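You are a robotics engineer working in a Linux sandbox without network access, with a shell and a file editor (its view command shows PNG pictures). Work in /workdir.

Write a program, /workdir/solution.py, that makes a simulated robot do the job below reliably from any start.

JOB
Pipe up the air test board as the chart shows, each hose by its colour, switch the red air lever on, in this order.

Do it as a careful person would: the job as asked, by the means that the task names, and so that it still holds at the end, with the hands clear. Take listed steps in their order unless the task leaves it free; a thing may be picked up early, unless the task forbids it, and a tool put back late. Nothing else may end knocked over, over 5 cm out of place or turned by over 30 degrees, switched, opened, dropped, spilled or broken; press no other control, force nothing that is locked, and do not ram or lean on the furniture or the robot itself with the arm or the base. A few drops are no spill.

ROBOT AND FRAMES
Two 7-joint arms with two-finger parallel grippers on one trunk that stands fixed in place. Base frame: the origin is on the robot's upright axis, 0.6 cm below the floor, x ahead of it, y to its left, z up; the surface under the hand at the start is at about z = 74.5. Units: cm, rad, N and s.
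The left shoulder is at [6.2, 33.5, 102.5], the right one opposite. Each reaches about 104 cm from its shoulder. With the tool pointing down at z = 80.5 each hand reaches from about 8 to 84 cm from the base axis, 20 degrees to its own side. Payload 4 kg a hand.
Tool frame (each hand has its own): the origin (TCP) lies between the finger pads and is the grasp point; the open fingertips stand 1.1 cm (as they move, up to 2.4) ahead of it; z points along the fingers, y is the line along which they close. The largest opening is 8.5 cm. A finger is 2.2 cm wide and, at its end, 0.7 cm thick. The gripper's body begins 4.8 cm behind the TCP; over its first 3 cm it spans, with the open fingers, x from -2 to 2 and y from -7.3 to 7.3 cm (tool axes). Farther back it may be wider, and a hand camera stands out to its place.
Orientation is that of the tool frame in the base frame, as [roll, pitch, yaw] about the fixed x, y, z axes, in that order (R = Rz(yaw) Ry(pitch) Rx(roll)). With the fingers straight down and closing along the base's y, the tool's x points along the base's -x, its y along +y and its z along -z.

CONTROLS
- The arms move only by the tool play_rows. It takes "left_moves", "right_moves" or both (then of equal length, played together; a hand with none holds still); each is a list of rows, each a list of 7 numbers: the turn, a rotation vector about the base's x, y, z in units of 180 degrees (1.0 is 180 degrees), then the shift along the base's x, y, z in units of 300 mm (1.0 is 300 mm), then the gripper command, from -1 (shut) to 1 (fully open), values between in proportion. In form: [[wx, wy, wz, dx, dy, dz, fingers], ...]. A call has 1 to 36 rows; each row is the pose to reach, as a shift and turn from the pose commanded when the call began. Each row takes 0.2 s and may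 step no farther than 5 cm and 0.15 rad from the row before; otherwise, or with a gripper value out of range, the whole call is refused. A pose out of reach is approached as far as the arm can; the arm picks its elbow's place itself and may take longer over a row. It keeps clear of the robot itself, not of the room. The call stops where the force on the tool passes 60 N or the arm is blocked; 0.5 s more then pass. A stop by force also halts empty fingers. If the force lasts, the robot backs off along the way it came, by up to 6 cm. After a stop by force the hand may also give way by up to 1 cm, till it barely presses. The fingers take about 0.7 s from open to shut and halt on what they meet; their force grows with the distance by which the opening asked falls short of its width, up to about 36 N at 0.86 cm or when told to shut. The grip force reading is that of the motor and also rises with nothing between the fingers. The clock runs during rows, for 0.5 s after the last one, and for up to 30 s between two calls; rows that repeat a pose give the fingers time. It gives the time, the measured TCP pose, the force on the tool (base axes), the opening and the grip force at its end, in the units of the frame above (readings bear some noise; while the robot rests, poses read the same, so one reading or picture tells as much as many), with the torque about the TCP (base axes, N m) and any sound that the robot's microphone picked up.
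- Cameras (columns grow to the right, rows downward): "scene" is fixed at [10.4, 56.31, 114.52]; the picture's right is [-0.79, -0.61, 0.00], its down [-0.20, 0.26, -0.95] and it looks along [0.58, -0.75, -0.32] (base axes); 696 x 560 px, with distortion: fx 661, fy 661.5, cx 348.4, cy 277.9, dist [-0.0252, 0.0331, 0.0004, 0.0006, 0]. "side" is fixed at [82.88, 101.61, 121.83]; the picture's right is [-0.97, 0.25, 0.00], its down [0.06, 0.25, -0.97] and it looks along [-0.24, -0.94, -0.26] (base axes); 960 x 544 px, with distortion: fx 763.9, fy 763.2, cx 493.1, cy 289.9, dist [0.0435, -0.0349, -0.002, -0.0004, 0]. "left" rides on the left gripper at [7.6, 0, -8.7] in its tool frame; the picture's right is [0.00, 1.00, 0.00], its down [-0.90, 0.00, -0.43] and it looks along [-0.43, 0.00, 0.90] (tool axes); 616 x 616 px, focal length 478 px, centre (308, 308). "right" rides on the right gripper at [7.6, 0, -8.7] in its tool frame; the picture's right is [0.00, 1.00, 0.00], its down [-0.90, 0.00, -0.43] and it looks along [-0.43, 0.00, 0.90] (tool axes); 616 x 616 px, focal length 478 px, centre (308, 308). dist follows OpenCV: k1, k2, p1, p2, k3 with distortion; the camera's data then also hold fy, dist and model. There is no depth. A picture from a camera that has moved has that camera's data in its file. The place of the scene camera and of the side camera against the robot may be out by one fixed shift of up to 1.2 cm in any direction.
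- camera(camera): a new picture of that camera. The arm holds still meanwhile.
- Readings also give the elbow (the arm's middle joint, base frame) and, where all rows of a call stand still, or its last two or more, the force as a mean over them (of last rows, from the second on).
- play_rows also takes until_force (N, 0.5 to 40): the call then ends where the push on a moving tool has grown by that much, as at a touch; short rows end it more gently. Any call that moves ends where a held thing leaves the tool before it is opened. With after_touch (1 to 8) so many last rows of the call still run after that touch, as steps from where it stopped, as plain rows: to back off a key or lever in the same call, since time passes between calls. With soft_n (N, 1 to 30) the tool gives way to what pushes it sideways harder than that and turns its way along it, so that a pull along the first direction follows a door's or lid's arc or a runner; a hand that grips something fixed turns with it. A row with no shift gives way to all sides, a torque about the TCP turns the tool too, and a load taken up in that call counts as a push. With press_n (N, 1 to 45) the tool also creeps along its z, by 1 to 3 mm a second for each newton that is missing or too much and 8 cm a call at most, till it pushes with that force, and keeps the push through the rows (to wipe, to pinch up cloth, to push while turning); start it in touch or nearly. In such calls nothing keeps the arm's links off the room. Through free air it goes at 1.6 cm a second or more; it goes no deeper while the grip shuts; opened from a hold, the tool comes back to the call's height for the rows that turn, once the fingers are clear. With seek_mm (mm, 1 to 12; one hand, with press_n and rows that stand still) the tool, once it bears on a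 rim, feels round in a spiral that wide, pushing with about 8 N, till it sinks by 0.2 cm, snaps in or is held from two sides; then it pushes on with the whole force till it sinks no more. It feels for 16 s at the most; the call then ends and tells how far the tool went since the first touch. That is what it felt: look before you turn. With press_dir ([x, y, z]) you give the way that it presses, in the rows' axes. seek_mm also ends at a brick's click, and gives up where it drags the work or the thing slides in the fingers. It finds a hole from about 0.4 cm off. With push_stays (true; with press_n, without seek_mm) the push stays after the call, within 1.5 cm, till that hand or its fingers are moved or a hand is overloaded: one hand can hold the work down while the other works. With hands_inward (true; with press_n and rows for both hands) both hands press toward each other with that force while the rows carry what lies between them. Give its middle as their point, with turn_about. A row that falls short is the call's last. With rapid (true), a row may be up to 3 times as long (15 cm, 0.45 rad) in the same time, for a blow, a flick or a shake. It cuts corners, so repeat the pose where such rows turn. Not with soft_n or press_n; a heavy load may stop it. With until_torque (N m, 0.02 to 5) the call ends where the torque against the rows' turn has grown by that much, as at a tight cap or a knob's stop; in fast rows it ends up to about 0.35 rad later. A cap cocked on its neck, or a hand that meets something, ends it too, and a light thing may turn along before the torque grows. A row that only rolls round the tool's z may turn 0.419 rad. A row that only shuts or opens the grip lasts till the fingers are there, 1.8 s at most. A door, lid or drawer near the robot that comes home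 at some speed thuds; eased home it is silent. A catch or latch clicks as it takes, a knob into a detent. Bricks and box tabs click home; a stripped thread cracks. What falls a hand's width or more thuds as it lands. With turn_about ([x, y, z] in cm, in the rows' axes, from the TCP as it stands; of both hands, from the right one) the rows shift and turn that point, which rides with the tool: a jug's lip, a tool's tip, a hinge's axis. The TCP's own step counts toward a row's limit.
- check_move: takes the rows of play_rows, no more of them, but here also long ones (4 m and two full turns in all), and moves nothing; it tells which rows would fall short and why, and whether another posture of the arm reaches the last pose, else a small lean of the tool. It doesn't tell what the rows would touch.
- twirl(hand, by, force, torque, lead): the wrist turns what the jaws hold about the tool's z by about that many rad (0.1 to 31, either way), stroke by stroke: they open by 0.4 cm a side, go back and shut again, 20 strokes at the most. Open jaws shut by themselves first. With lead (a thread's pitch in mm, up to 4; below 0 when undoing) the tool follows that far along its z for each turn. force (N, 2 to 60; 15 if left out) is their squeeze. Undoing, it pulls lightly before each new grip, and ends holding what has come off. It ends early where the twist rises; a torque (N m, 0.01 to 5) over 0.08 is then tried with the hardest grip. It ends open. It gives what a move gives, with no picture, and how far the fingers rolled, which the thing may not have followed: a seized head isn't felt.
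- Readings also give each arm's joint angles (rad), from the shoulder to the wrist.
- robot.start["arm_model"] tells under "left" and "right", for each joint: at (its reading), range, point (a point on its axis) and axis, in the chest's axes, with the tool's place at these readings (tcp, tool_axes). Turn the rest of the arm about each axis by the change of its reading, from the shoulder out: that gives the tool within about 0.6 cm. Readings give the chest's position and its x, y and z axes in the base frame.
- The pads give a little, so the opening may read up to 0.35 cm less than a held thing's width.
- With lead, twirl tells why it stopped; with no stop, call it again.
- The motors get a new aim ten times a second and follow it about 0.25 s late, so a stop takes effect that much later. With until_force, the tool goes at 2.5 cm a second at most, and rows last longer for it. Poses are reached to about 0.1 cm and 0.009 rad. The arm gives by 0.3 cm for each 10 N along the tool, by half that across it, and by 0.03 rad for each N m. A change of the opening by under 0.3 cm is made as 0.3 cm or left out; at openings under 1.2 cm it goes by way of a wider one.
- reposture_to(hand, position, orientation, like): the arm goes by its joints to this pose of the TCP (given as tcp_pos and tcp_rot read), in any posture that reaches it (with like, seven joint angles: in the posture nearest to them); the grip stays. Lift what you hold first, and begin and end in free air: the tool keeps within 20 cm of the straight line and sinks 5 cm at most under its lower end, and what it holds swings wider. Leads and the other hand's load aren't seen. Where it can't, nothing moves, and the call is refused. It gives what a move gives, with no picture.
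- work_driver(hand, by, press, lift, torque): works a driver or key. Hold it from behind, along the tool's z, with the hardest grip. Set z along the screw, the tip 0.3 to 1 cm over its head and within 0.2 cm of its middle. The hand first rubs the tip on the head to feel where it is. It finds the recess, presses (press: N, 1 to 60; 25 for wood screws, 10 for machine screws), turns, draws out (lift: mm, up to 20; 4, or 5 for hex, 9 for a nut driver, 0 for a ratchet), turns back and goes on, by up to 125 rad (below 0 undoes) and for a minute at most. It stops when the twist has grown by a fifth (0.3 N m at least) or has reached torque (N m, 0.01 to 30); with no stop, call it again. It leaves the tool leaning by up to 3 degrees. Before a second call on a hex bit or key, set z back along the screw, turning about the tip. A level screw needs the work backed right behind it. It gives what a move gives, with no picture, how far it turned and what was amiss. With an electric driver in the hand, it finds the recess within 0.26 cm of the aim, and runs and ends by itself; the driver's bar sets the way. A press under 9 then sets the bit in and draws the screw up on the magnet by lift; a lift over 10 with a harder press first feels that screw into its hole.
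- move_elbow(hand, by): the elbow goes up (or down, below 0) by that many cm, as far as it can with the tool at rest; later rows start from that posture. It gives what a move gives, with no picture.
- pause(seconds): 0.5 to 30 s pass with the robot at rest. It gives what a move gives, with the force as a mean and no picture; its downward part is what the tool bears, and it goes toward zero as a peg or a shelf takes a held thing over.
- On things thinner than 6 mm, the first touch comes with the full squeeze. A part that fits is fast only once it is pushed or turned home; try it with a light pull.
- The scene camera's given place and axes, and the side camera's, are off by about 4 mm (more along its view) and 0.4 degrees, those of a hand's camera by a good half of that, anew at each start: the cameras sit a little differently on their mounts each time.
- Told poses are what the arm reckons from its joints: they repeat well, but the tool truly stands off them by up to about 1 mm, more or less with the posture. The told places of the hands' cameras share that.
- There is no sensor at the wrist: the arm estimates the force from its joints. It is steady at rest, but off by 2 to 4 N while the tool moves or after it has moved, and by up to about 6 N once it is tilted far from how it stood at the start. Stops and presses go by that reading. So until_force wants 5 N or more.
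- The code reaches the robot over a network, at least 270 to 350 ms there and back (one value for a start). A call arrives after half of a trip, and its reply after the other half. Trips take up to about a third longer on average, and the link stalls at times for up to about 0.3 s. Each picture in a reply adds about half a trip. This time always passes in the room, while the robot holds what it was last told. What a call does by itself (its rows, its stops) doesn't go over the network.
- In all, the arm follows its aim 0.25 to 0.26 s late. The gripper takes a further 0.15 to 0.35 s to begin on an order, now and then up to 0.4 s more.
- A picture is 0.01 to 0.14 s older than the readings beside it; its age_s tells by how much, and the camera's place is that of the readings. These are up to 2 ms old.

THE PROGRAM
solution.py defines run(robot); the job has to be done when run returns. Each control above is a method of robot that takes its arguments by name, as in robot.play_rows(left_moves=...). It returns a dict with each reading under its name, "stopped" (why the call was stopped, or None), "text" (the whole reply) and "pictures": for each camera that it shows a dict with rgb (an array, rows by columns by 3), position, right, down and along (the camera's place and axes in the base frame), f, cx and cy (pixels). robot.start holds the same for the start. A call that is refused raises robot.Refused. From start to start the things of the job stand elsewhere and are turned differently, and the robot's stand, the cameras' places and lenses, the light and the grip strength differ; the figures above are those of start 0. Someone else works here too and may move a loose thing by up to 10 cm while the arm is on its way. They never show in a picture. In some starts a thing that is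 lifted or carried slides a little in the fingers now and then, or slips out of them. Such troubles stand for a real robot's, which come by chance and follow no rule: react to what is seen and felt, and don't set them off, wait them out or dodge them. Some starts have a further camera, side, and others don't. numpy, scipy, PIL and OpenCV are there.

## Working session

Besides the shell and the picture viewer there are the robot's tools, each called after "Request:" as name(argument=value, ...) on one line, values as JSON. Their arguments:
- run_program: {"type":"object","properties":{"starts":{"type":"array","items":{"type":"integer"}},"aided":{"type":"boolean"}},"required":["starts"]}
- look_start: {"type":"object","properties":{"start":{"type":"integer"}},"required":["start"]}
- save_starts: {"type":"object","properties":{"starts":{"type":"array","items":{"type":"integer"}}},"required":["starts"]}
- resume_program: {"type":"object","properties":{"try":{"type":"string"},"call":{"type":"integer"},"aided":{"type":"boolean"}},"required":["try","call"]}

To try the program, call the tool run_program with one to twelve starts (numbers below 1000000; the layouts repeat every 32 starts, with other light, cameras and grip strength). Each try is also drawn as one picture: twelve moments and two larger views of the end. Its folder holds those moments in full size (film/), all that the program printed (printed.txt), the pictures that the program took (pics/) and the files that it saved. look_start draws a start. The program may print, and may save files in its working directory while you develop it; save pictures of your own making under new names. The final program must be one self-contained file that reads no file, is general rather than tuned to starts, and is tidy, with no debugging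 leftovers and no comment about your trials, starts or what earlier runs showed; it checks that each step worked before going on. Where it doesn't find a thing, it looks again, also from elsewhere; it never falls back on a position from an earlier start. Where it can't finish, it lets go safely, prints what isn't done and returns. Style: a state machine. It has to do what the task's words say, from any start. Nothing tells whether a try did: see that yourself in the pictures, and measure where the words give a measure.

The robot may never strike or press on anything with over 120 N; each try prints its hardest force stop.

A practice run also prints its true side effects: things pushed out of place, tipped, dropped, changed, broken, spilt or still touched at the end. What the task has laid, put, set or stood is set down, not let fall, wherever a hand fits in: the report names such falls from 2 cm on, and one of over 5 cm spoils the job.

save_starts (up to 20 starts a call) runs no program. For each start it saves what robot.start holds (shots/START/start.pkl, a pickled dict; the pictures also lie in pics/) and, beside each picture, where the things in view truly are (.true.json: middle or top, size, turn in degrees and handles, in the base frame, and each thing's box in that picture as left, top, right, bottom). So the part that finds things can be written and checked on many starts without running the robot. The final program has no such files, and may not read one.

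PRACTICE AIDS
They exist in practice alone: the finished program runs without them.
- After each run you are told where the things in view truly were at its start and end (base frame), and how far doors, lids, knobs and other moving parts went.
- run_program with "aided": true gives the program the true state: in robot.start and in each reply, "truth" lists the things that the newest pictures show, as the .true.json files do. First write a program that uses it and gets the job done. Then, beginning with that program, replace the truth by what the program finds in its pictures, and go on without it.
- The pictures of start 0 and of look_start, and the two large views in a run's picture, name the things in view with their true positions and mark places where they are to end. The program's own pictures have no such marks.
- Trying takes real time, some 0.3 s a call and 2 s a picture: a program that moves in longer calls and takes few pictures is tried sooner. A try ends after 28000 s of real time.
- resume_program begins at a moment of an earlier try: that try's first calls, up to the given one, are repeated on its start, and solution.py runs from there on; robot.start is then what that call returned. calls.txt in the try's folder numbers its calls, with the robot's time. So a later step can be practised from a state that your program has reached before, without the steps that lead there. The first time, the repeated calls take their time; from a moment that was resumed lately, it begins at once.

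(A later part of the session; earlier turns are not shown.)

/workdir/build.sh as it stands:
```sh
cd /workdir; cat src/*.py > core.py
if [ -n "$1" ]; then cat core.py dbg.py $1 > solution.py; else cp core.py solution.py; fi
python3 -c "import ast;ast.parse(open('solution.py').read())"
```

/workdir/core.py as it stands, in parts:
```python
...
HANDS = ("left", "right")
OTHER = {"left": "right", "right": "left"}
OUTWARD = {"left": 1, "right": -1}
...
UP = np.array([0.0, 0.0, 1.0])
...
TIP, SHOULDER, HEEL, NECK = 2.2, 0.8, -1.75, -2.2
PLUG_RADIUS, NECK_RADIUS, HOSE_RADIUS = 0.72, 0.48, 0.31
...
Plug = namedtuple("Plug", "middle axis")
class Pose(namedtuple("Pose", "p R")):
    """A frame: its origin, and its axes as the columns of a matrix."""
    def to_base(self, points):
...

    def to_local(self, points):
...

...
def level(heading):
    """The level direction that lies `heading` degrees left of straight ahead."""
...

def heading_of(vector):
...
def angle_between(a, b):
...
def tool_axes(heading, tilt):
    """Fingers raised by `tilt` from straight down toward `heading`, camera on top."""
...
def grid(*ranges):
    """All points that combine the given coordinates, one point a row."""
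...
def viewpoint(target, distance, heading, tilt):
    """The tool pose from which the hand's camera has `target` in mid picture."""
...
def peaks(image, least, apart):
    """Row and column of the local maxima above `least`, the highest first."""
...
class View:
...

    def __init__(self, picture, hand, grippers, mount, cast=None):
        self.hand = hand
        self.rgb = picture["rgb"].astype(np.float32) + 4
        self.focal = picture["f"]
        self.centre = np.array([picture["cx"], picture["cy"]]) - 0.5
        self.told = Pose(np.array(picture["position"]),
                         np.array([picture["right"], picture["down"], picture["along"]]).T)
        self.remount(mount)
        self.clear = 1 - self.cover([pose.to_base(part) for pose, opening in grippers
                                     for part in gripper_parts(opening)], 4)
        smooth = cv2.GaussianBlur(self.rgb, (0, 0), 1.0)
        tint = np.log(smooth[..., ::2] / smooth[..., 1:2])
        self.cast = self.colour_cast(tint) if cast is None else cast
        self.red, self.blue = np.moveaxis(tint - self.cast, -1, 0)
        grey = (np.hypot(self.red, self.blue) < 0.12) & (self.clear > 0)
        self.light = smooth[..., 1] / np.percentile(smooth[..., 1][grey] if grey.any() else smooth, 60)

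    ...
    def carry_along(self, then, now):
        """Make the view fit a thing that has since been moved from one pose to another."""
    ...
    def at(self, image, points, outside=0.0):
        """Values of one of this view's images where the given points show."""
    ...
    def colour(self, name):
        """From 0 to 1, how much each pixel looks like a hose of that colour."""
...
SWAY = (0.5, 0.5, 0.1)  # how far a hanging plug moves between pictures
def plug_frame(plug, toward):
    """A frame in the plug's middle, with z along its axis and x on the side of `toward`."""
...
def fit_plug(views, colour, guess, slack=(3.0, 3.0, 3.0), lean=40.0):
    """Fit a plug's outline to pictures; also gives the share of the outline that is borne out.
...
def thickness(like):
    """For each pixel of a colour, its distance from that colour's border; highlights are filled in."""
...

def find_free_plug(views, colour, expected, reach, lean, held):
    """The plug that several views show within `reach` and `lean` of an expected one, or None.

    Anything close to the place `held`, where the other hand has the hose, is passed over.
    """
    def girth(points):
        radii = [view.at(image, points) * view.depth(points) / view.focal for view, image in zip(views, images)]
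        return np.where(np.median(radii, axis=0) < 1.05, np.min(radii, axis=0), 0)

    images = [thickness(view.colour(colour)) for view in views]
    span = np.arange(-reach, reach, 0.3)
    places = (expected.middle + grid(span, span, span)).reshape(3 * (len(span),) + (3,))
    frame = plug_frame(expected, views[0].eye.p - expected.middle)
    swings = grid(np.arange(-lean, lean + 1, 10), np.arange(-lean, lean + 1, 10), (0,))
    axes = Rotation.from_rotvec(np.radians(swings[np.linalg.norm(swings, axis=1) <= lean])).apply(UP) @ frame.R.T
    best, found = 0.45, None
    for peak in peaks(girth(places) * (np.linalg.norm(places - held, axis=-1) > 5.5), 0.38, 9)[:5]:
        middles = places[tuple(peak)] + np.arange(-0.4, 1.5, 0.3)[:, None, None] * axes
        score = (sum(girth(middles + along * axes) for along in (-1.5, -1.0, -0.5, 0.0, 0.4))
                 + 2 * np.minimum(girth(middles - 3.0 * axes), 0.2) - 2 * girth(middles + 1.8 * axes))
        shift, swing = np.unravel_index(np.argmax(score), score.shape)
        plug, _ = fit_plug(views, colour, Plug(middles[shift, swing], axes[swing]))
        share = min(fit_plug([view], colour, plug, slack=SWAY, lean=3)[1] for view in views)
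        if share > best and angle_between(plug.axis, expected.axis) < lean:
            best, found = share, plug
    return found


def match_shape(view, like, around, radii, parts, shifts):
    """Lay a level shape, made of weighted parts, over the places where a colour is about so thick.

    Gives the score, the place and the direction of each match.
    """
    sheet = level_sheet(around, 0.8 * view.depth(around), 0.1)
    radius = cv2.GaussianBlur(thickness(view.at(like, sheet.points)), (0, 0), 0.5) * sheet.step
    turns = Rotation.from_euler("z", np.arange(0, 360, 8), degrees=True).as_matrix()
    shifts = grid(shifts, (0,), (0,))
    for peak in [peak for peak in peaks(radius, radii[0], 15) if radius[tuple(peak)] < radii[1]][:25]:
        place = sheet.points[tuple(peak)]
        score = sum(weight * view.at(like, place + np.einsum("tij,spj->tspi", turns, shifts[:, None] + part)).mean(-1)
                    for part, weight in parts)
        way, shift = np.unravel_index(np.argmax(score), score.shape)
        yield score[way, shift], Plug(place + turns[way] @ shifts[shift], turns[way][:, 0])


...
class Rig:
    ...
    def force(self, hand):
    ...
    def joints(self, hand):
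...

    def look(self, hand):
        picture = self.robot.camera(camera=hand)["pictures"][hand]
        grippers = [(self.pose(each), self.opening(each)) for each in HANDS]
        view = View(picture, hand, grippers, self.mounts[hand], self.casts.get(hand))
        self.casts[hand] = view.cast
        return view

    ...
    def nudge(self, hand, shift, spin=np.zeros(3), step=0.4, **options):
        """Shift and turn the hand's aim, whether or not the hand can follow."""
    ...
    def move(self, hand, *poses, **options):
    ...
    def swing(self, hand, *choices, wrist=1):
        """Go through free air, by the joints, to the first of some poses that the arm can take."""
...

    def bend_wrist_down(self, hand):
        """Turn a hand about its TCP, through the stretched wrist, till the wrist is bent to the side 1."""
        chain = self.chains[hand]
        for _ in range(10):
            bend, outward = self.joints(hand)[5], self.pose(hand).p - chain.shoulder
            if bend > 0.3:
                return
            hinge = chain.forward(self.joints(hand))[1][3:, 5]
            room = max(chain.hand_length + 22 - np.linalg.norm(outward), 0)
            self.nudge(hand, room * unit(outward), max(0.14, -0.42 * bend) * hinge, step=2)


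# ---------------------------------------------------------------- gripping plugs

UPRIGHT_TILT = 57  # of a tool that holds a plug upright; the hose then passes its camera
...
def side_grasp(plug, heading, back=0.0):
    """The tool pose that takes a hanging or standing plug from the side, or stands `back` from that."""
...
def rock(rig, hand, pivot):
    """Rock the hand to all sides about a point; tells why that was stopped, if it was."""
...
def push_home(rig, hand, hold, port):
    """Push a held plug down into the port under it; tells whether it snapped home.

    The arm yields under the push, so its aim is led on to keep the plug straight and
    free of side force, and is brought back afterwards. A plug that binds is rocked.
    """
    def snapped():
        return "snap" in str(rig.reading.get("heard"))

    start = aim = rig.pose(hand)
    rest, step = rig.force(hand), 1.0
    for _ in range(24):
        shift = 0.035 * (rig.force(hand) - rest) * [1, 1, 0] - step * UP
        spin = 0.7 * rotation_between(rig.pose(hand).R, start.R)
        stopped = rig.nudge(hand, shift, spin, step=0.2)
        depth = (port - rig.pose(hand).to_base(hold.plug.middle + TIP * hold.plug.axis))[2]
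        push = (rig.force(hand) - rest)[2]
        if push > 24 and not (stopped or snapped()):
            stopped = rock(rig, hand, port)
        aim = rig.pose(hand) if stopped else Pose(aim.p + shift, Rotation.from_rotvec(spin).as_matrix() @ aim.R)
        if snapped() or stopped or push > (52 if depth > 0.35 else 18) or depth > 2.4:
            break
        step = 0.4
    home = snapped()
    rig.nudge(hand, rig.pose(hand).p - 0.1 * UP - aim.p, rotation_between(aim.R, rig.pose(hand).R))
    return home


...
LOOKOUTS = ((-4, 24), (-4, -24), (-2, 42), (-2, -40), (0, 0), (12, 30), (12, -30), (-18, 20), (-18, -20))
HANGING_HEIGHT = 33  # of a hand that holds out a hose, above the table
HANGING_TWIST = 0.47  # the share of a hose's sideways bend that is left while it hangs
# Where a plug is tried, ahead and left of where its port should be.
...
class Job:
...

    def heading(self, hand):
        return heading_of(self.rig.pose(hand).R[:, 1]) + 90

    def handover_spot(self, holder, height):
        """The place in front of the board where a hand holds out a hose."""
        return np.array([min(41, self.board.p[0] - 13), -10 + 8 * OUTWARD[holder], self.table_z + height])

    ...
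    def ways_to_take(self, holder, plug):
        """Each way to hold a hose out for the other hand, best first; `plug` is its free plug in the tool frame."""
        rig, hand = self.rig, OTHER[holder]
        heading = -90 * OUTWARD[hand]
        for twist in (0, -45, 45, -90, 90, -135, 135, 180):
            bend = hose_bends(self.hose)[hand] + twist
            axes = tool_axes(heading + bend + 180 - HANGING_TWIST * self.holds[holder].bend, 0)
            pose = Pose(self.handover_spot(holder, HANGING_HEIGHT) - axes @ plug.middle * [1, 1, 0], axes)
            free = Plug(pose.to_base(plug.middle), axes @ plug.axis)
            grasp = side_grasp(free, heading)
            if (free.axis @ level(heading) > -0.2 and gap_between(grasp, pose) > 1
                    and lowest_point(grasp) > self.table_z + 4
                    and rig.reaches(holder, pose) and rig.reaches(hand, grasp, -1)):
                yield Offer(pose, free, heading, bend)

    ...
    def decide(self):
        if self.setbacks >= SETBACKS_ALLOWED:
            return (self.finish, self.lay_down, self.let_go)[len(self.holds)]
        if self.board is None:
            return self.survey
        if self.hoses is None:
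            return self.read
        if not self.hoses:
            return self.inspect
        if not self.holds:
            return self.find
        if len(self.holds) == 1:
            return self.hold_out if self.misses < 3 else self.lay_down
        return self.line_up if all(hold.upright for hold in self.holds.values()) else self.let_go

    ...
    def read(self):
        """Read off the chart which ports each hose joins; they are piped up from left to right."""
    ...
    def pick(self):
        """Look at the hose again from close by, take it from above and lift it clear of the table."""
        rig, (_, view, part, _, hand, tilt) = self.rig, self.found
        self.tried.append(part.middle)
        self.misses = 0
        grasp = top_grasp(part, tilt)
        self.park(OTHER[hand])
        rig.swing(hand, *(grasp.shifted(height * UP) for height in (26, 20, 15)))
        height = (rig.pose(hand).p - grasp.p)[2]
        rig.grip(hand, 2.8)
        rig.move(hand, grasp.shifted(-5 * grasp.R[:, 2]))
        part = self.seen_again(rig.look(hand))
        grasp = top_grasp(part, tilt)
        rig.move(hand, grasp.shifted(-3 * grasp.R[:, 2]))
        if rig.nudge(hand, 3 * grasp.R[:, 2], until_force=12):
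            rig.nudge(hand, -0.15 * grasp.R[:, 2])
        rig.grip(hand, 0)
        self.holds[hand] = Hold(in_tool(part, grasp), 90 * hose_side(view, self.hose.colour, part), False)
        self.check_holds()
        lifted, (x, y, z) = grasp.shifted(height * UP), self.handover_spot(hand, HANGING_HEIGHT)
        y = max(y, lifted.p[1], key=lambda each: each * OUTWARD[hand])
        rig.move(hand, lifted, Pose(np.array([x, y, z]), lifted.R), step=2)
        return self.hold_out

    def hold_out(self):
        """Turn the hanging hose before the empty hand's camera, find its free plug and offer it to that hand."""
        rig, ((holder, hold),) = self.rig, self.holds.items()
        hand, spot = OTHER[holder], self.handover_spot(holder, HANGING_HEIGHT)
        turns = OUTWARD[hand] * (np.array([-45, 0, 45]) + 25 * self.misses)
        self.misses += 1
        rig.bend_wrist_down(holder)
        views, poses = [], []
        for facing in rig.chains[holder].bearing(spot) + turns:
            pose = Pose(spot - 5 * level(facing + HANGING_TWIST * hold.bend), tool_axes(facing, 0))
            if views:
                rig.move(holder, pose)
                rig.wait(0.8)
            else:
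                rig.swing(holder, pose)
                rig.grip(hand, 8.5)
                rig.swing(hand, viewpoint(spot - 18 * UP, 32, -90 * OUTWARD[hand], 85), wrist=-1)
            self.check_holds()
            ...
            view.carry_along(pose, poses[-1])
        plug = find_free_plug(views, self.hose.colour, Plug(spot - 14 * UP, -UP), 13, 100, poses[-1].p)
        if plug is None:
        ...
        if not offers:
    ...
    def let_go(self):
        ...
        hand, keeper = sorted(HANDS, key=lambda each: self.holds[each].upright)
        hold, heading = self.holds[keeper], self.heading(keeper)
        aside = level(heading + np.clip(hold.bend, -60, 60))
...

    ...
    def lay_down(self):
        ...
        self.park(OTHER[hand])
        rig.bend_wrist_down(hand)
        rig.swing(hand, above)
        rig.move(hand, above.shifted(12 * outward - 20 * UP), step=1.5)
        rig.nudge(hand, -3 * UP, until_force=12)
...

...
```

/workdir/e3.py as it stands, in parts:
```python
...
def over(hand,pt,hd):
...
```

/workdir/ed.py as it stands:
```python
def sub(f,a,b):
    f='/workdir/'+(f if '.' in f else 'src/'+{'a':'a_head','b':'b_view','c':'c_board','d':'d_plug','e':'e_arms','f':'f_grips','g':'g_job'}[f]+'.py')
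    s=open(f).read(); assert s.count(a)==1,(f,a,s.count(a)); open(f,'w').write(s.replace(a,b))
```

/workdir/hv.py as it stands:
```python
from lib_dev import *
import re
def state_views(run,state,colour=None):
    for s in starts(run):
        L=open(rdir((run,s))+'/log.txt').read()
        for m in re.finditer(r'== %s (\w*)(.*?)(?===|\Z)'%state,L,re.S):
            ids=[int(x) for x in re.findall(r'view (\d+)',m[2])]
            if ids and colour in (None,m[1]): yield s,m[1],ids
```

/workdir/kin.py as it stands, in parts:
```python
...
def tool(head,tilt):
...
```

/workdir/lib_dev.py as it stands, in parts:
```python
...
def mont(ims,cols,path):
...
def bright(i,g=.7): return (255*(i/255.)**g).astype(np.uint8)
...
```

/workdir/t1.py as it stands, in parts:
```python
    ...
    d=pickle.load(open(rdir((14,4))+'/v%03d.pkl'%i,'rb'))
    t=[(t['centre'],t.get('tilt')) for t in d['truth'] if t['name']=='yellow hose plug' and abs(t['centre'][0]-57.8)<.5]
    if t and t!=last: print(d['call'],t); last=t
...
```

```bash
cd /workdir && cat t3.py; python3 t3.py 14 | cut -c1-250 | head -44
```

```text
import re,glob,sys
run=int(sys.argv[1])
for d in sorted(glob.glob(f'runs/{run:03d}_*')):
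    L=open(d+'/log.txt').read()
    for m in re.finditer(r'== plug_in (\w+)(.*?)(?===|\Z)',L,re.S):
        for h in 'lr':
            q=re.findall(r' %s \[.*?, .*?, (.*?)\] F \[.*?, .*?, (.*?)\] op (\S+)(.*)'%h,m[2])
            if len(q)>1: print(d.split('start')[1],m[1],h,q[0][2],' '.join('%.2f:%.0f%s'%(float(q[0][0])-float(z),float(f)-float(q[0][1]),'*'*('snap' in r)) for z,f,o,r in q[1:-1]))
0 yellow l 1.45 0.81:3 0.84:10 0.85:15 1.43:10 1.48:16 1.53:19 1.69:19 2.01:22*
0 yellow r 1.45 0.80:4 0.88:9 1.25:10 1.31:14 1.38:20 1.59:22 1.89:24*
0 blue l 1.45 0.74:5 0.91:6 1.26:8 1.32:12 1.39:15 1.50:19 1.67:21 1.91:25*
0 blue r 1.39 0.74:3 0.83:8 1.21:9 1.26:13 1.30:19 1.33:22 1.48:26 1.81:21*
0 green l 1.39 0.82:3 1.00:6 1.39:7 1.44:9 1.55:14 1.63:20 2.01:17*
0 green r 1.48 0.82:4 0.98:8 1.29:9 1.35:14 1.45:19 1.86:17*
0 red l 1.48 0.85:4 1.07:6 1.43:8 1.49:12 1.54:15 1.63:20 1.70:21 2.10:21*
0 red r 1.45 0.69:5 0.70:11 1.21:8 1.26:12 1.33:16 1.41:21 1.87:20*
1 yellow l 1.45 0.81:2 0.92:5 1.22:7 1.28:11 1.38:16 1.51:19 1.87:20*
1 yellow r 1.45 0.85:4 1.04:6 1.25:9 1.38:13 1.50:18 1.68:20 1.93:22*
1 blue l 1.48 0.88:2 1.04:6 1.40:8 1.49:14 1.56:18 1.60:22 2.07:20*
1 blue r 1.39 0.78:2 0.89:7 1.15:8 1.30:12 1.35:16 1.39:20 1.58:23 1.91:23*
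1 green l 1.45 0.79:2 0.96:6 1.32:6 1.44:10 1.54:16 1.96:14*
1 green r 1.48 0.84:3 0.96:9 1.27:10 1.34:14 1.45:20 1.63:22 1.91:24*
1 red l 1.48 0.71:4 0.86:9 1.18:10 1.23:14 1.31:18 1.42:21 1.43:27 1.77:24*
1 red r 1.48 0.82:3 0.95:7 1.07:11 1.35:12 1.42:17 1.49:21 1.57:25 1.91:18*
2 yellow l 1.47 0.83:1 0.92:5 1.00:8 1.34:11 1.39:14 1.43:20 1.47:21 1.80:21 1.97:23*
2 yellow r 1.44 0.80:4 1.02:7 1.34:6 1.43:10 1.50:13 1.54:16 1.92:17*
2 blue l 1.44 0.71:5 0.92:8 1.25:9 1.31:11 1.40:16 1.49:20 1.88:22*
2 blue r 1.4 0.81:2 0.90:6 1.31:7 1.32:9 1.38:14 1.43:16 1.47:20 1.91:19*
2 green l 1.47 0.71:5 0.89:8 1.20:7 1.25:11 1.37:15 1.42:19 1.61:22 1.85:22*
2 green r 1.36 0.83:3 0.96:7 1.28:8 1.38:12 1.43:16 1.48:21 1.50:25 1.70:19 1.71:24 2.01:22*
2 red l 1.47 0.80:1 0.97:5 1.30:7 1.34:10 1.41:14 1.46:17 1.53:22 1.94:21*
2 red r 1.4 0.70:3 0.91:5 1.13:6 1.25:9 1.32:12 1.36:16 1.43:19 1.65:19 1.89:21*
4 yellow l 1.4 0.74:3 0.79:6 0.91:9 1.23:9 1.25:13 1.30:16 1.32:20 1.35:22 1.39:26 1.70:22 1.71:26*
4 yellow r 1.4 0.75:1 1.01:6 1.09:8 1.43:10 1.49:15 1.55:20 1.60:25 1.82:20 2.02:23*
4 blue l 1.4 0.84:3 0.91:7 1.07:10 1.33:12 1.35:15 1.41:18 1.43:21 1.55:23 1.56:27 1.97:23*
4 blue r 1.48 0.77:6 0.89:8 1.21:10 1.26:12 1.37:18 1.41:20 1.86:18*
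4 green l 1.48 0.94:2 1.07:6 1.13:9 1.51:9 1.53:12 1.59:16 1.67:19 1.71:22 2.16:21*
4 green r 1.4 0.74:3 0.92:7 1.21:6 1.30:10 1.41:16 1.44:21 1.67:24 1.94:26*
4 red l 1.4 0.88:0 0.97:4 1.03:8 1.21:9 1.41:11 1.49:15 1.50:17 1.52:20 1.61:23 1.66:26 2.06:20*
4 red r 1.44 0.50:9 0.50:14 0.50:18 0.50:5 -0.25:-0 0.48:3 0.49:8 0.48:13 0.49:18 0.48:1 -0.12:-3 0.65:-0 0.85:4 0.93:8 1.27:8 1.31:12 1.36:17 1.46:20 1.88:25*
5 yellow l 1.4 0.81:2 0.94:7 1.30:8 1.34:11 1.39:15 1.45:19 1.61:23 1.92:25*
5 yellow r 1.4 0.85:3 1.05:7 1.37:7 1.44:10 1.52:14 1.65:16 1.98:18*
5 blue l 1.4 0.81:2 0.85:7 1.23:9 1.28:13 1.41:18 1.55:19 1.83:20*
5 blue r 1.48 0.88:3 0.97:7 1.06:12 1.42:12 1.45:16 1.49:19 1.54:23 1.99:21*
5 green l 1.44 0.79:4 0.95:7 1.26:8 1.33:13 1.37:17 1.48:20 1.71:23 1.92:24*
5 green r 1.44 0.80:3 0.95:8 1.27:9 1.33:14 1.43:17 1.86:16*
5 red l 1.44 0.54:5 0.54:9 1.15:4 1.38:8 1.44:13 1.51:16 1.56:19 1.86:20*
5 red r 1.4 0.59:7 0.83:9 1.16:9 1.21:13 1.26:18 1.34:22 1.78:20*
```

```bash
cd /workdir && cat > p1.py <<'E'
from ed import sub
sub('e','''    def look(self, hand):''','''    def heading(self, hand):
        return heading_of(self.pose(hand).R[:, 1]) + 90

    def look(self, hand):''')
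sub('e','''    def bend_wrist_down(self, hand):
        """Turn a hand about its TCP, through the stretched wrist, till the wrist is bent to the side 1."""
        chain = self.chains[hand]
        for _ in range(10):
            bend, outward = self.joints(hand)[5], self.pose(hand).p - chain.shoulder
            if bend > 0.3:
                return
''','''    def point_down(self, hand, pose):
        """Go to a pose with the fingers down. A wrist bent to the side -1 is first turned over about the TCP."""
        chain = self.chains[hand]
        for _ in range(10):
            bend, outward = self.joints(hand)[5], self.pose(hand).p - chain.shoulder
            if bend > 0.3:
                break
''')
sub('e','''max(0.14, -0.42 * bend) * hinge, step=2)
''','''max(0.14, -0.42 * bend) * hinge, step=2)
        with suppress(Setback):
            self.move(hand, Pose(pose.p, tool_axes(self.heading(hand), 0)))
        self.swing(hand, pose)
''')
sub('g','''    def heading(self, hand):
        return heading_of(self.rig.pose(hand).R[:, 1]) + 90

''','')
s=open('src/g_job.py').read().replace('self.heading(','rig.heading('); open('src/g_job.py','w').write(s)
sub('g','''HANGING_HEIGHT = 33  # of a hand that holds out a hose, above the table
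''','''OFFER_HEIGHT = 15.5  # of a free plug above the table
DROPS = (17.5, 12)  # of a free plug under fingers that point down, for a hold from above and an upright one
''')
sub('g','''        return np.array([min(41, self.board.p[0] - 13), -10 + 8 * OUTWARD[holder], self.table_z + height])''',
'''        y = -10 + 8 * OUTWARD[holder]
        x = self.board.to_base([-15, y - self.board.p[1], 0])[0]
        return np.array([np.clip(x, 37, 44), y, self.table_z + height])''')
sub('g','''            pose = Pose(self.handover_spot(holder, HANGING_HEIGHT) - axes @ plug.middle * [1, 1, 0], axes)''',
'''            pose = Pose(self.handover_spot(holder, OFFER_HEIGHT) - axes @ plug.middle, axes)''')
sub('g','''self.handover_spot(hand, HANGING_HEIGHT)''','''self.handover_spot(hand, OFFER_HEIGHT + DROPS[0])''')
sub('g','''        hand, spot = OTHER[holder], self.handover_spot(holder, HANGING_HEIGHT)''','''        hand, spot = OTHER[holder], self.handover_spot(holder, OFFER_HEIGHT)''')
sub('g','''        rig.bend_wrist_down(holder)
        views, poses''','''        views, poses''')
sub('g','''            pose = Pose(spot - 5 * level(facing + HANGING_TWIST * hold.bend), tool_axes(facing, 0))''',
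'''            offset = DROPS[hold.upright] * UP - 5 * level(facing + HANGING_TWIST * hold.bend)
            pose = Pose(spot + offset, tool_axes(facing, 0))''')
sub('g','''                rig.swing(holder, pose)
''','''                rig.point_down(holder, pose)
''')
sub('g','''viewpoint(spot - 18 * UP, 32, -90 * OUTWARD[hand], 85)''','''viewpoint(spot, 32, -90 * OUTWARD[hand], 82)''')
sub('g','''Plug(spot - 14 * UP, -UP), 13, 100''','''Plug(spot + 3 * UP, -UP), 13, 100''')
sub('g','''        rig.bend_wrist_down(hand)
        rig.swing(hand, above)
''','''        rig.point_down(hand, above)
''')
sub('d','''        return np.where(np.median(radii, axis=0) < 1.05, np.min(radii, axis=0), 0)

    images = [thickness(view.colour(colour)) for view in views]
''','''        return np.min(radii, axis=0)

    images = [thickness(slender(view.colour(colour), 1.25 * view.focal / view.depth(expected.middle)))
              for view in views]
''')
sub('d','''def find_free_plug(''','''def slender(like, radius):
    """A colour without those of its patches that are thicker than a disc of `radius` pixels."""
    return like * (cv2.distanceTransform((thickness(like) < radius).astype(np.uint8), cv2.DIST_L2, 5) > 1.2 * radius)


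def find_free_plug(''')
sub('f','''    def snapped():
        return "snap" in str(rig.reading.get("heard"))

    start = aim = rig.pose(hand)
    rest, step = rig.force(hand), 1.0
''','''    def snapped():
        return "snap" in str(rig.reading.get("heard"))

    start = aim = rig.pose(hand)
    rest, step, depth, home = rig.force(hand), 1.0, 0, False
''')
sub('f','''        depth = (port - rig.pose(hand).to_base(hold.plug.middle + TIP * hold.plug.axis))[2]
        push = (rig.force(hand) - rest)[2]
        if push > 24 and not (stopped or snapped()):
            stopped = rock(rig, hand, port)
''','''        before, depth = depth, (port - rig.pose(hand).to_base(hold.plug.middle + TIP * hold.plug.axis))[2]
        push, at_bottom = (rig.force(hand) - rest)[2], home and depth < before + 0.06
        home = home or snapped()
        if push > 24 and not (stopped or home):
            stopped = rock(rig, hand, port)
            home = snapped()
''')
sub('f','''        if snapped() or stopped or push''','''        if at_bottom or stopped or push''')
sub('f','''    home = snapped()
    rig.nudge(hand, rig.pose''','''    rig.nudge(hand, rig.pose''')
E
python3 p1.py && sh build.sh e5.py && cat > t6.py <<'E'
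# offline check of find_free_plug on hold_out views
from hv import *
import sys,time
from core import *
from multiprocessing import Pool
run=int(sys.argv[1]); col=sys.argv[2] if len(sys.argv)>2 else None
def one(a):
    s,c,ids=a
    vs=[view((run,s),i) for i in ids]; h=OTHER[vs[0].hand]
    ps=[Pose(*v.d['grippers'][HANDS.index(h)][0]) for v in vs]
    for v,p in zip(vs,ps): v.carry_along(p,ps[-1])
    spot=vs[-1].eye.to_base([0,0,32]); t0=time.time()
    p=find_free_plug(vs,c,Plug(spot+3*UP,-UP),13,100,ps[-1].p)
    T=[np.array(t['centre']) for t in vs[-1].d['truth'] or [] if t['name']==c+' hose plug']
    e=None if p is None else min([np.linalg.norm(p.middle-t) for t in T],default=-1)
    return '%d%s%d:%s'%(s,c[:3],ids[0],'None' if e is None else '%.2f'%e),time.time()-t0
with Pool(8) as P: R=P.map(one,[a for a in state_views(run,'hold_out',col) if len(a[2])==3])
print(' '.join(r[0] for r in R)); print('max t',max(r[1] for r in R))
E
nproc; time python3 t6.py 14
```

```text
2
0yel10:0.12 0yel15:0.07 0blu22:0.06 0blu27:0.09 0gre34:0.06 0gre39:0.06 0red47:0.17 0red52:0.07 0bla59:0.19 0bla64:0.06 0bla67:0.12 0bla70:None 0bla88:0.09 0bla91:0.20 0bla94:0.18 1yel10:0.23 1yel15:0.07 1blu22:0.16 1blu27:0.20 1gre34:0.10 1gre39:0.10 1red47:0.08 1red52:0.05 1red57:0.15 1red62:0.10 1bla69:0.06 1bla74:0.17 1bla77:0.30 1bla83:0.14 2yel10:0.03 2yel15:0.07 2yel20:0.04 2blu27:0.12 2blu32:0.10 2gre51:0.10 2gre56:0.21 2gre61:0.20 2red69:0.34 2red74:0.20 2bla81:0.03 2bla86:0.07 2bla89:0.13 4yel12:0.20 4yel17:0.09 4blu24:0.28 4blu29:0.13 4gre36:0.17 4gre41:0.15 4red49:0.27 4red54:0.11 4bla61:0.23 4bla66:0.08 4bla69:0.24 4bla72:0.29 4bla78:0.15 4bla81:None 4bla84:0.11 5yel10:None 5yel15:0.02 5blu22:0.31 5blu27:0.04 5gre34:0.16 5gre39:0.04 5red47:0.23 5red52:0.32 5bla59:0.08 5bla64:0.13 6yel10:0.14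 6yel15:0.11
max t 5.283295154571533
real	0m24.279s
user	0m43.897s
sys	0m2.513s
```

```bash
cd /workdir && grep -n "def slender\|def point_down\|OFFER_HEIGHT\|at_bottom" src/*.py && cat > t5.py <<'E'
from hv import *
from core import *
ims=[];ms=[]
for i in (10,11,12):
    v=view((14,5),i); ims.append(cv2.resize(v.im,(410,410))); ms.append(cv2.resize((slender(v.colour('yellow'),18.7)*255).astype(np.uint8),(410,410)))
mont(ims+ms,3,'v/a.png')
E
python3 t5.py
```

```text
src/d_plug.py:80:def slender(like, radius):
src/e_arms.py:169:    def point_down(self, hand, pose):
src/f_grips.py:78:        push, at_bottom = (rig.force(hand) - rest)[2], home and depth < before + 0.06
src/f_grips.py:84:        if at_bottom or stopped or push > (52 if depth > 0.35 else 18) or depth > 2.4:
src/g_job.py:9:OFFER_HEIGHT = 15.5  # of a free plug above the table
src/g_job.py:146:            pose = Pose(self.handover_spot(holder, OFFER_HEIGHT) - axes @ plug.middle, axes)
src/g_job.py:244:        lifted, (x, y, z) = grasp.shifted(height * UP), self.handover_spot(hand, OFFER_HEIGHT + DROPS[0])
src/g_job.py:252:        hand, spot = OTHER[holder], self.handover_spot(holder, OFFER_HEIGHT)
```

View /workdir/v/a.png

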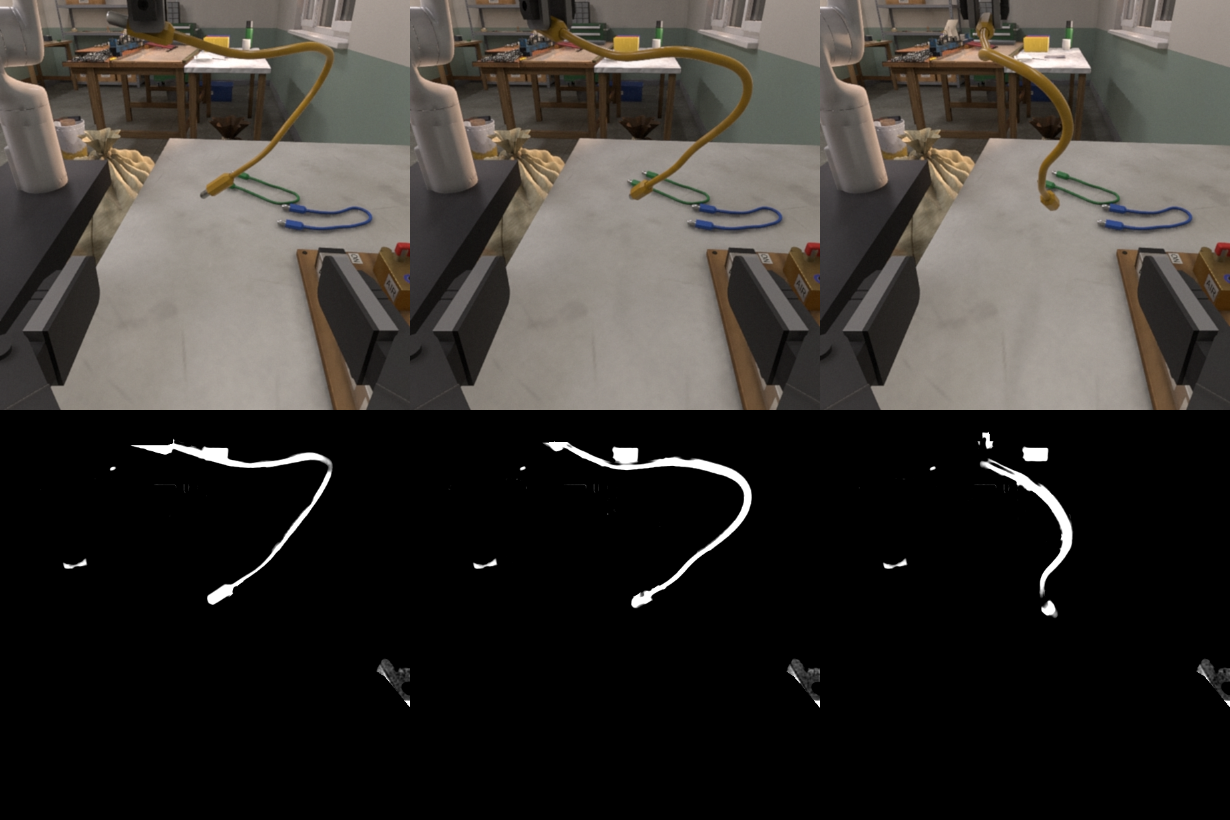

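```bash
cd /workdir && python3 - <<'E'
from ed import sub
sub('d','''        share = min(fit_plug([view], colour, plug, slack=SWAY, lean=3)[1] for view in views)
        if share > best and angle_between(plug.axis, expected.axis) < lean:
            best, found = share, plug''','''        shares = sorted(fit_plug([view], colour, plug, slack=SWAY, lean=3)[1] for view in views)
        if shares[-2] > 0.45 and np.mean(shares) > best and angle_between(plug.axis, expected.axis) < lean:
            best, found = np.mean(shares), plug''')
E
sh build.sh e5.py; python3 t6.py 14
```

```text
0yel10:0.12 0yel15:0.07 0blu22:0.06 0blu27:0.09 0gre34:0.06 0gre39:0.06 0red47:0.17 0red52:0.07 0bla59:0.19 0bla64:0.06 0bla67:0.12 0bla70:3.21 0bla88:0.09 0bla91:0.20 0bla94:0.18 1yel10:0.23 1yel15:0.07 1blu22:0.16 1blu27:0.20 1gre34:0.10 1gre39:0.10 1red47:0.08 1red52:0.05 1red57:0.15 1red62:0.10 1bla69:0.06 1bla74:0.17 1bla77:0.30 1bla83:0.14 2yel10:0.03 2yel15:0.07 2yel20:0.04 2blu27:0.12 2blu32:0.10 2gre51:0.10 2gre56:0.21 2gre61:0.20 2red69:0.34 2red74:0.20 2bla81:0.03 2bla86:0.07 2bla89:0.13 4yel12:0.20 4yel17:0.09 4blu24:0.28 4blu29:0.13 4gre36:0.17 4gre41:0.15 4red49:0.27 4red54:0.11 4bla61:0.23 4bla66:0.08 4bla69:0.24 4bla72:0.29 4bla78:0.15 4bla81:None 4bla84:0.11 5yel10:None 5yel15:0.02 5blu22:0.31 5blu27:0.04 5gre34:0.16 5gre39:0.04 5red47:0.23 5red52:0.32 5bla59:0.08 5bla64:0.13 6yel10:0.14 6yel15:0.11
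max t 5.212977170944214
```

```bash
cd /workdir && cat > t7.py <<'E'
from hv import *
import core,sys
from core import *
f=core.fit_plug
def g(*a,**k):
    r=f(*a,**k); print('   ',len(a[0]),a[2].middle,a[2].axis,'->',r[0].middle,r[0].axis,round(r[1],2)); return r
core.fit_plug=g
def one(run,s,c,i0):
    vs=[view((run,s),i) for i in range(i0,i0+3)]; h=OTHER[vs[0].hand]
    ps=[Pose(*v.d['grippers'][HANDS.index(h)][0]) for v in vs]
    for v,p in zip(vs,ps): v.carry_along(p,ps[-1])
    spot=vs[-1].eye.to_base([0,0,32])
    print(s,c,[(t['centre'],t['tilt']) for t in vs[-1].d['truth'] or [] if t['name']==c+' hose plug'])
    print(find_free_plug(vs,c,Plug(spot+3*UP,-UP),13,100,ps[-1].p))
for a in sys.argv[1:]:
    r,s,c,i=a.split(':'); one(int(r),int(s),c,int(i))
E
python3 t7.py 14:5:yellow:10 14:0:black:70 14:4:black:81 | cut -c1-150
```

```text
5 yellow [([43.4, -3.0, 90.2], 49), ([37.6, 2.3, 105.0], 105)]
None
0 black [([44.9, 1.7, 105.9], 57), ([38.7, -2.6, 93.7], 28)]
    3 [40.34 -1.41 95.75] [ 0.74  0.32 -0.59] -> [40.87 -1.28 95.66] [ 0.87  0.31 -0.4 ] 0.34
    1 [40.87 -1.28 95.66] [ 0.87  0.31 -0.4 ] -> [41.15 -1.25 95.68] [ 0.89  0.29 -0.36] 0.56
    1 [40.87 -1.28 95.66] [ 0.87  0.31 -0.4 ] -> [40.8  -1.22 95.66] [ 0.82  0.33 -0.47] 0.6
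    1 [40.87 -1.28 95.66] [ 0.87  0.31 -0.4 ] -> [40.88 -1.4  95.63] [ 0.88  0.34 -0.33] 0.36
    3 [ 47.66   9.89 103.68] [ 0.61  0.77 -0.21] -> [ 47.81   9.8  103.94] [ 0.59  0.74 -0.32] 0.07
    1 [ 47.81   9.8  103.94] [ 0.59  0.74 -0.32] -> [ 47.72   9.85 103.96] [ 0.57  0.76 -0.31] 0.24
    1 [ 47.81   9.8  103.94] [ 0.59  0.74 -0.32] -> [ 47.84   9.75 103.96] [ 0.6   0.73 -0.33] 0.23
    1 [ 47.81   9.8  103.94] [ 0.59  0.74 -0.32] -> [ 47.67   9.81 103.93] [ 0.6   0.74 -0.31] 0.12
    3 [42.34 -2.6  98.63] [ 0.98 -0.19  0.04] -> [42.24 -3.07 98.4 ] [ 0.86 -0.45 -0.25] 0.28
    1 [42.24 -3.07 98.4 ] [ 0.86 -0.45 -0.25] -> [41.92 -3.21 98.4 ] [ 0.86 -0.45 -0.25] 0.52
    1 [42.24 -3.07 98.4 ] [ 0.86 -0.45 -0.25] -> [42.1  -3.18 98.46] [ 0.86 -0.46 -0.24] 0.55
    1 [42.24 -3.07 98.4 ] [ 0.86 -0.45 -0.25] -> [42.35 -2.48 98.53] [ 0.88 -0.42 -0.2 ] 0.41
    3 [44.5   4.44 93.96] [ 0.51  0.8  -0.31] -> [44.19  4.87 93.86] [ 0.31  0.94 -0.14] 0.15
    1 [44.19  4.87 93.86] [ 0.31  0.94 -0.14] -> [44.07  5.86 93.88] [ 0.31  0.94 -0.13] 0.41
    1 [44.19  4.87 93.86] [ 0.31  0.94 -0.14] -> [44.18  4.82 93.85] [ 0.3   0.94 -0.15] 0.17
    1 [44.19  4.87 93.86] [ 0.31  0.94 -0.14] -> [44.24  4.97 93.88] [ 0.32  0.94 -0.13] 0.54
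    3 [ 45.66   7.63 104.41] [-0.77 -0.61  0.17] -> [ 45.3    6.95 104.16] [-0.59 -0.81 -0.  ] 0.04
    1 [ 45.3    6.95 104.16] [-0.59 -0.81 -0.  ] -> [ 45.3    7.01 104.16] [-0.58 -0.81 -0.02] 0.4
    1 [ 45.3    6.95 104.16] [-0.59 -0.81 -0.  ] -> [ 45.47   6.83 104.2 ] [-0.58 -0.81 -0.02] 0.08
    1 [ 45.3    6.95 104.16] [-0.59 -0.81 -0.  ] -> [ 45.28   6.9  104.14] [-0.59 -0.81 -0.  ] 0.19
Plug(middle=array([40.87, -1.28, 95.66]), axis=array([ 0.87,  0.31, -0.4 ]))
4 black [([42.1, -4.6, 87.8], 34), ([39.6, 3.0, 104.8], 93)]
    3 [41.1  -1.69 93.81] [ 0.02 -0.98  0.17] -> [40.97 -1.9  93.88] [-0.03 -1.    0.09] 0.33
    1 [40.97 -1.9  93.88] [-0.03 -1.    0.09] -> [41.55 -1.93 93.96] [-0.05 -1.    0.02] 0.45
    1 [40.97 -1.9  93.88] [-0.03 -1.    0.09] -> [40.84 -1.77 93.9 ] [-0.02 -1.    0.07] 0.4
    1 [40.97 -1.9  93.88] [-0.03 -1.    0.09] -> [40.98 -2.01 93.85] [-0.02 -0.99  0.12] 0.56
    3 [51.1  11.74 97.32] [ 0.51  0.8  -0.31] -> [50.68 11.41 97.56] [ 0.61  0.72 -0.33] 0.12
    1 [50.68 11.41 97.56] [ 0.61  0.72 -0.33] -> [50.92 11.43 97.61] [ 0.6   0.73 -0.34] 0.33
    1 [50.68 11.41 97.56] [ 0.61  0.72 -0.33] -> [50.36 11.78 97.58] [ 0.65  0.69 -0.33] 0.42
    1 [50.68 11.41 97.56] [ 0.61  0.72 -0.33] -> [50.65 11.25 97.52] [ 0.59  0.73 -0.34] 0.28
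    3 [50.7   4.86 93.66] [ 0.4   0.83 -0.39] -> [50.33  4.99 94.05] [ 0.56  0.71 -0.42] 0.17
    1 [50.33  4.99 94.05] [ 0.56  0.71 -0.42] -> [49.41  4.76 93.94] [ 0.58  0.71 -0.4 ] 0.26
    1 [50.33  4.99 94.05] [ 0.56  0.71 -0.42] -> [50.36  4.99 94.05] [ 0.58  0.71 -0.4 ] 0.17
    1 [50.33  4.99 94.05] [ 0.56  0.71 -0.42] -> [50.32  5.22 94.07] [ 0.56  0.71 -0.42] 0.29
    3 [40.72 -0.76 98.89] [-0.26  0.96 -0.13] -> [40.79 -0.5  98.65] [-0.09  0.97 -0.22] 0.28
    1 [40.79 -0.5  98.65] [-0.09  0.97 -0.22] -> [41.08 -0.48 98.7 ] [-0.09  0.98 -0.19] 0.36
    1 [40.79 -0.5  98.65] [-0.09  0.97 -0.22] -> [40.85 -0.48 98.6 ] [-0.07  0.98 -0.2 ] 0.33
    1 [40.79 -0.5  98.65] [-0.09  0.97 -0.22] -> [40.85 -0.17 98.7 ] [-0.09  0.98 -0.2 ] 0.6
    3 [37.06 -4.38 95.59] [-0.95  0.3   0.08] -> [36.48 -4.82 95.47] [-0.99  0.07 -0.08] 0.19
    1 [36.48 -4.82 95.47] [-0.99  0.07 -0.08] -> [37.22 -4.9  95.56] [-0.99  0.07 -0.1 ] 0.42
    1 [36.48 -4.82 95.47] [-0.99  0.07 -0.08] -> [36.51 -4.69 95.49] [-0.99  0.07 -0.09] 0.36
    1 [36.48 -4.82 95.47] [-0.99  0.07 -0.08] -> [37.08 -5.18 95.45] [-1.    0.08 -0.05] 0.34
None
```

```bash
cd /workdir && cat > t5.py <<'E'
from hv import *
from core import *
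ims=[];ms=[]
for s,i0 in ((0,70),(4,81)):
  for i in range(i0,i0+3):
    v=view((14,s),i); ims.append(cv2.resize(bright(v.im)[60:420,130:490],(260,260))); ms.append(cv2.resize(((slender(v.colour('black'),18.7)*.6+.4*v.colour('black'))*255).astype(np.uint8)[60:420,130:490],(260,260)))
mont(ims+ms,6,'v/a.png')
v=view((14,5),12)
for r in range(286,316,3): print(' '.join('%5.2f/%5.2f'%(v.red[r,c],v.blue[r,c]) for c in range(330,362,4)))
E
python3 t5.py
```

```text
 0.13/-0.22  0.17/-0.34  0.14/-0.26  0.15/-0.42  0.14/-0.43  0.02/-0.05 -0.02/-0.00 -0.04/-0.01
 0.07/-0.10  0.16/-0.32  0.18/-0.39  0.21/-0.62  0.22/-0.79  0.13/-0.31 -0.01/-0.00 -0.01/ 0.01
 0.05/-0.06  0.17/-0.35  0.20/-0.48  0.22/-0.61  0.24/-0.95  0.21/-0.70  0.04/-0.06 -0.01/ 0.01
 0.08/-0.12  0.20/-0.49  0.21/-0.55  0.23/-0.69  0.24/-0.93  0.23/-0.85  0.12/-0.24  0.00/ 0.00
 0.07/-0.11  0.24/-0.76  0.21/-0.65  0.26/-0.80  0.25/-1.00  0.23/-0.88  0.17/-0.42  0.04/-0.07
 0.04/-0.06  0.24/-0.86  0.25/-0.86  0.28/-0.97  0.23/-0.97  0.23/-0.90  0.19/-0.48  0.10/-0.21
 0.01/ 0.00  0.18/-0.40  0.25/-0.90  0.26/-0.90  0.25/-0.93  0.22/-0.70  0.21/-0.53  0.13/-0.26
-0.01/ 0.02  0.03/-0.04  0.19/-0.48  0.23/-0.72  0.22/-0.63  0.22/-0.56  0.22/-0.55  0.15/-0.30
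-0.01/ 0.02 -0.01/ 0.01  0.05/-0.07  0.16/-0.32  0.17/-0.36  0.18/-0.45  0.21/-0.51  0.11/-0.17
-0.01/ 0.02 -0.02/ 0.02 -0.01/ 0.01  0.05/-0.08  0.14/-0.29  0.15/-0.31  0.16/-0.30  0.02/-0.01
```

View /workdir/v/a.png

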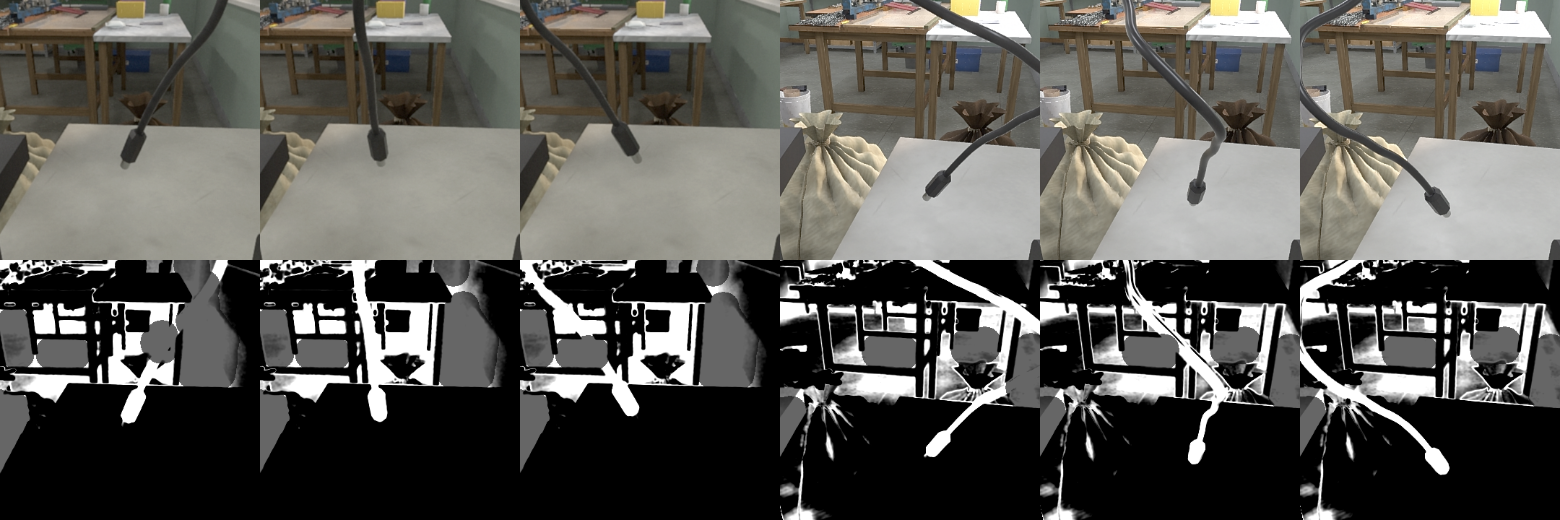

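```bash
cd /workdir && python3 - <<'E'
import re
s=open('src/d_plug.py').read()
a=s.index('def slender'); b=s.index('def match_shape')
s=s[:a]+'''def find_free_plug(views, colour, expected, reach, lean, held):
    """The plug that several views show within `reach` and `lean` of an expected one, or None.

    It is sought where the colour is thick and stands alone in every view. Anything close
    to the place `held`, where the other hand has the hose, is passed over.
    """
    def girth(points):
        radii = [view.at(image, points) * view.depth(points) / view.focal for view, image in zip(views, images)]
        return np.minimum(np.mean(np.minimum(radii, PLUG_RADIUS), axis=0), 1.5 * np.min(radii, axis=0))

    likes = [view.colour(colour) for view in views]
    images = [thickness(like) for like in likes]
    span = np.arange(-reach, reach, 0.3)
    places = (expected.middle + grid(span, span, span)).reshape(3 * (len(span),) + (3,))
    crowding = np.mean([view.at(ndimage.uniform_filter(like, int(6 * view.focal / view.depth(expected.middle))), places)
                        for view, like in zip(views, likes)], axis=0)
    merit = (girth(places) - 0.8 * crowding) * (np.linalg.norm(places - held, axis=-1) > 5.5)
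    frame = plug_frame(expected, views[0].eye.p - expected.middle)
    swings = grid(np.arange(-lean, lean + 1, 10), np.arange(-lean, lean + 1, 10), (0,))
    axes = Rotation.from_rotvec(np.radians(swings[np.linalg.norm(swings, axis=1) <= lean])).apply(UP) @ frame.R.T
    best, found = 0.58, None
    for peak in peaks(merit, 0.26, 9)[:6]:
        middles = places[tuple(peak)] + np.arange(-0.4, 1.5, 0.3)[:, None, None] * axes
        score = (sum(girth(middles + along * axes) for along in (-1.5, -1.0, -0.5, 0.0, 0.4))
                 + 2 * np.minimum(girth(middles - 3.0 * axes), 0.2) - 2 * girth(middles + 1.8 * axes))
        shift, swing = np.unravel_index(np.argmax(score), score.shape)
        plug, _ = fit_plug(views, colour, Plug(middles[shift, swing], axes[swing]))
        share = np.mean([fit_plug([view], colour, plug, slack=SWAY, lean=3)[1] for view in views])
        if share > best and angle_between(plug.axis, expected.axis) < lean:
            best, found = share, plug
    return found


'''+s[b:]
open('src/d_plug.py','w').write(s)
E
sh build.sh e5.py; cat > t6.py <<'E'
# offline check of find_free_plug on hold_out and take views
from hv import *
import sys,time,core
from core import *
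from multiprocessing import Pool
run=int(sys.argv[1]); col=sys.argv[2] if len(sys.argv)>2 else None
f=core.fit_plug; S=[]
def g(*a,**k):
    r=f(*a,**k)
    if len(a[0])>1: S.append([r[0]])
    else: S[-1].append(r[1])
    return r
core.fit_plug=g
def one(a):
    s,c,ids=a; S.clear()
    vs=[view((run,s),i) for i in ids]; h=OTHER[vs[0].hand]
    ps=[Pose(*v.d['grippers'][HANDS.index(h)][0]) for v in vs]
    T=[(np.array(t['centre']),t['tilt']) for t in vs[-1].d['truth'] or [] if t['name']==c+' hose plug']; t0=time.time()
    if len(ids)==3:
        for v,p in zip(vs,ps): v.carry_along(p,ps[-1])
        spot=vs[-1].eye.to_base([0,0,32])
        p=find_free_plug(vs,c,Plug(spot+3*UP,-UP),13,100,ps[-1].p)
    else:
        b=Pose((vs[0].tool.p+vs[1].tool.p)/2,vs[0].tool.R); q=side_grasp(Plug(np.zeros(3),-UP),0,6)
        p=find_free_plug(vs,c,Plug(b.to_base(q.to_local(np.zeros(3))),b.R@(-UP@q.R)),4,30,ps[-1].p)
    e=None if p is None else min([np.linalg.norm(p.middle-t[0]) for t in T],default=-1)
    sh=[np.mean(x[1:]) for x in S if x[0] is p]; ot=[np.mean(x[1:]) for x in S if p is None or np.linalg.norm(x[0].middle-p.middle)>1]
    return '%d%s%d'%(s,c[:3],ids[0]),e,sh[0] if sh else 0,max(ot,default=0),time.time()-t0
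for st,n in (('hold_out',3),('take',2)):
    with Pool(2) as P: R=P.map(one,[a for a in state_views(run,st,col) if len(a[2])==n])
    print(st,len(R),'bad',[(r[0],r[1]) for r in R if r[1] is None or r[1]>.3]); print(' shares',np.sort([r[2] for r in R])[:12],'false',np.sort([r[3] for r in R])[-8:],'t',max(r[4] for r in R))
E
python3 t6.py 14; python3 t6.py 13
```

```text
hold_out 69 bad [('1bla77', np.float64(0.4716341236082721)), ('2red69', np.float64(0.335942273751103)), ('5blu22', np.float64(0.31210508446509116)), ('5red52', np.float64(0.31920229941322675))]
 shares [0.68 0.72 0.72 0.81 0.83 0.84 0.86 0.87 0.87 0.89 0.89 0.9 ] false [0.46 0.47 0.48 0.5  0.52 0.52 0.53 0.82] t 1.3547282218933105
take 51 bad []
 shares [0.66 0.66 0.7  0.71 0.72 0.73 0.76 0.8  0.87 0.87 0.87 0.87] false [0.   0.   0.   0.   0.   0.   0.21 0.39] t 0.3629465103149414
hold_out 41 bad []
 shares [0.81 0.84 0.87 0.88 0.88 0.91 0.91 0.92 0.92 0.92 0.93 0.93] false [0.4  0.4  0.42 0.44 0.44 0.47 0.47 0.5 ] t 0.7851588726043701
take 39 bad [('7yel13', np.float64(0.3620272334543255)), ('7blu27', np.float64(0.35411722399559026))]
 shares [0.65 0.66 0.67 0.68 0.69 0.69 0.72 0.82 0.84 0.86 0.86 0.88] false [0 0 0 0 0 0 0 0] t 0.20170187950134277
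```

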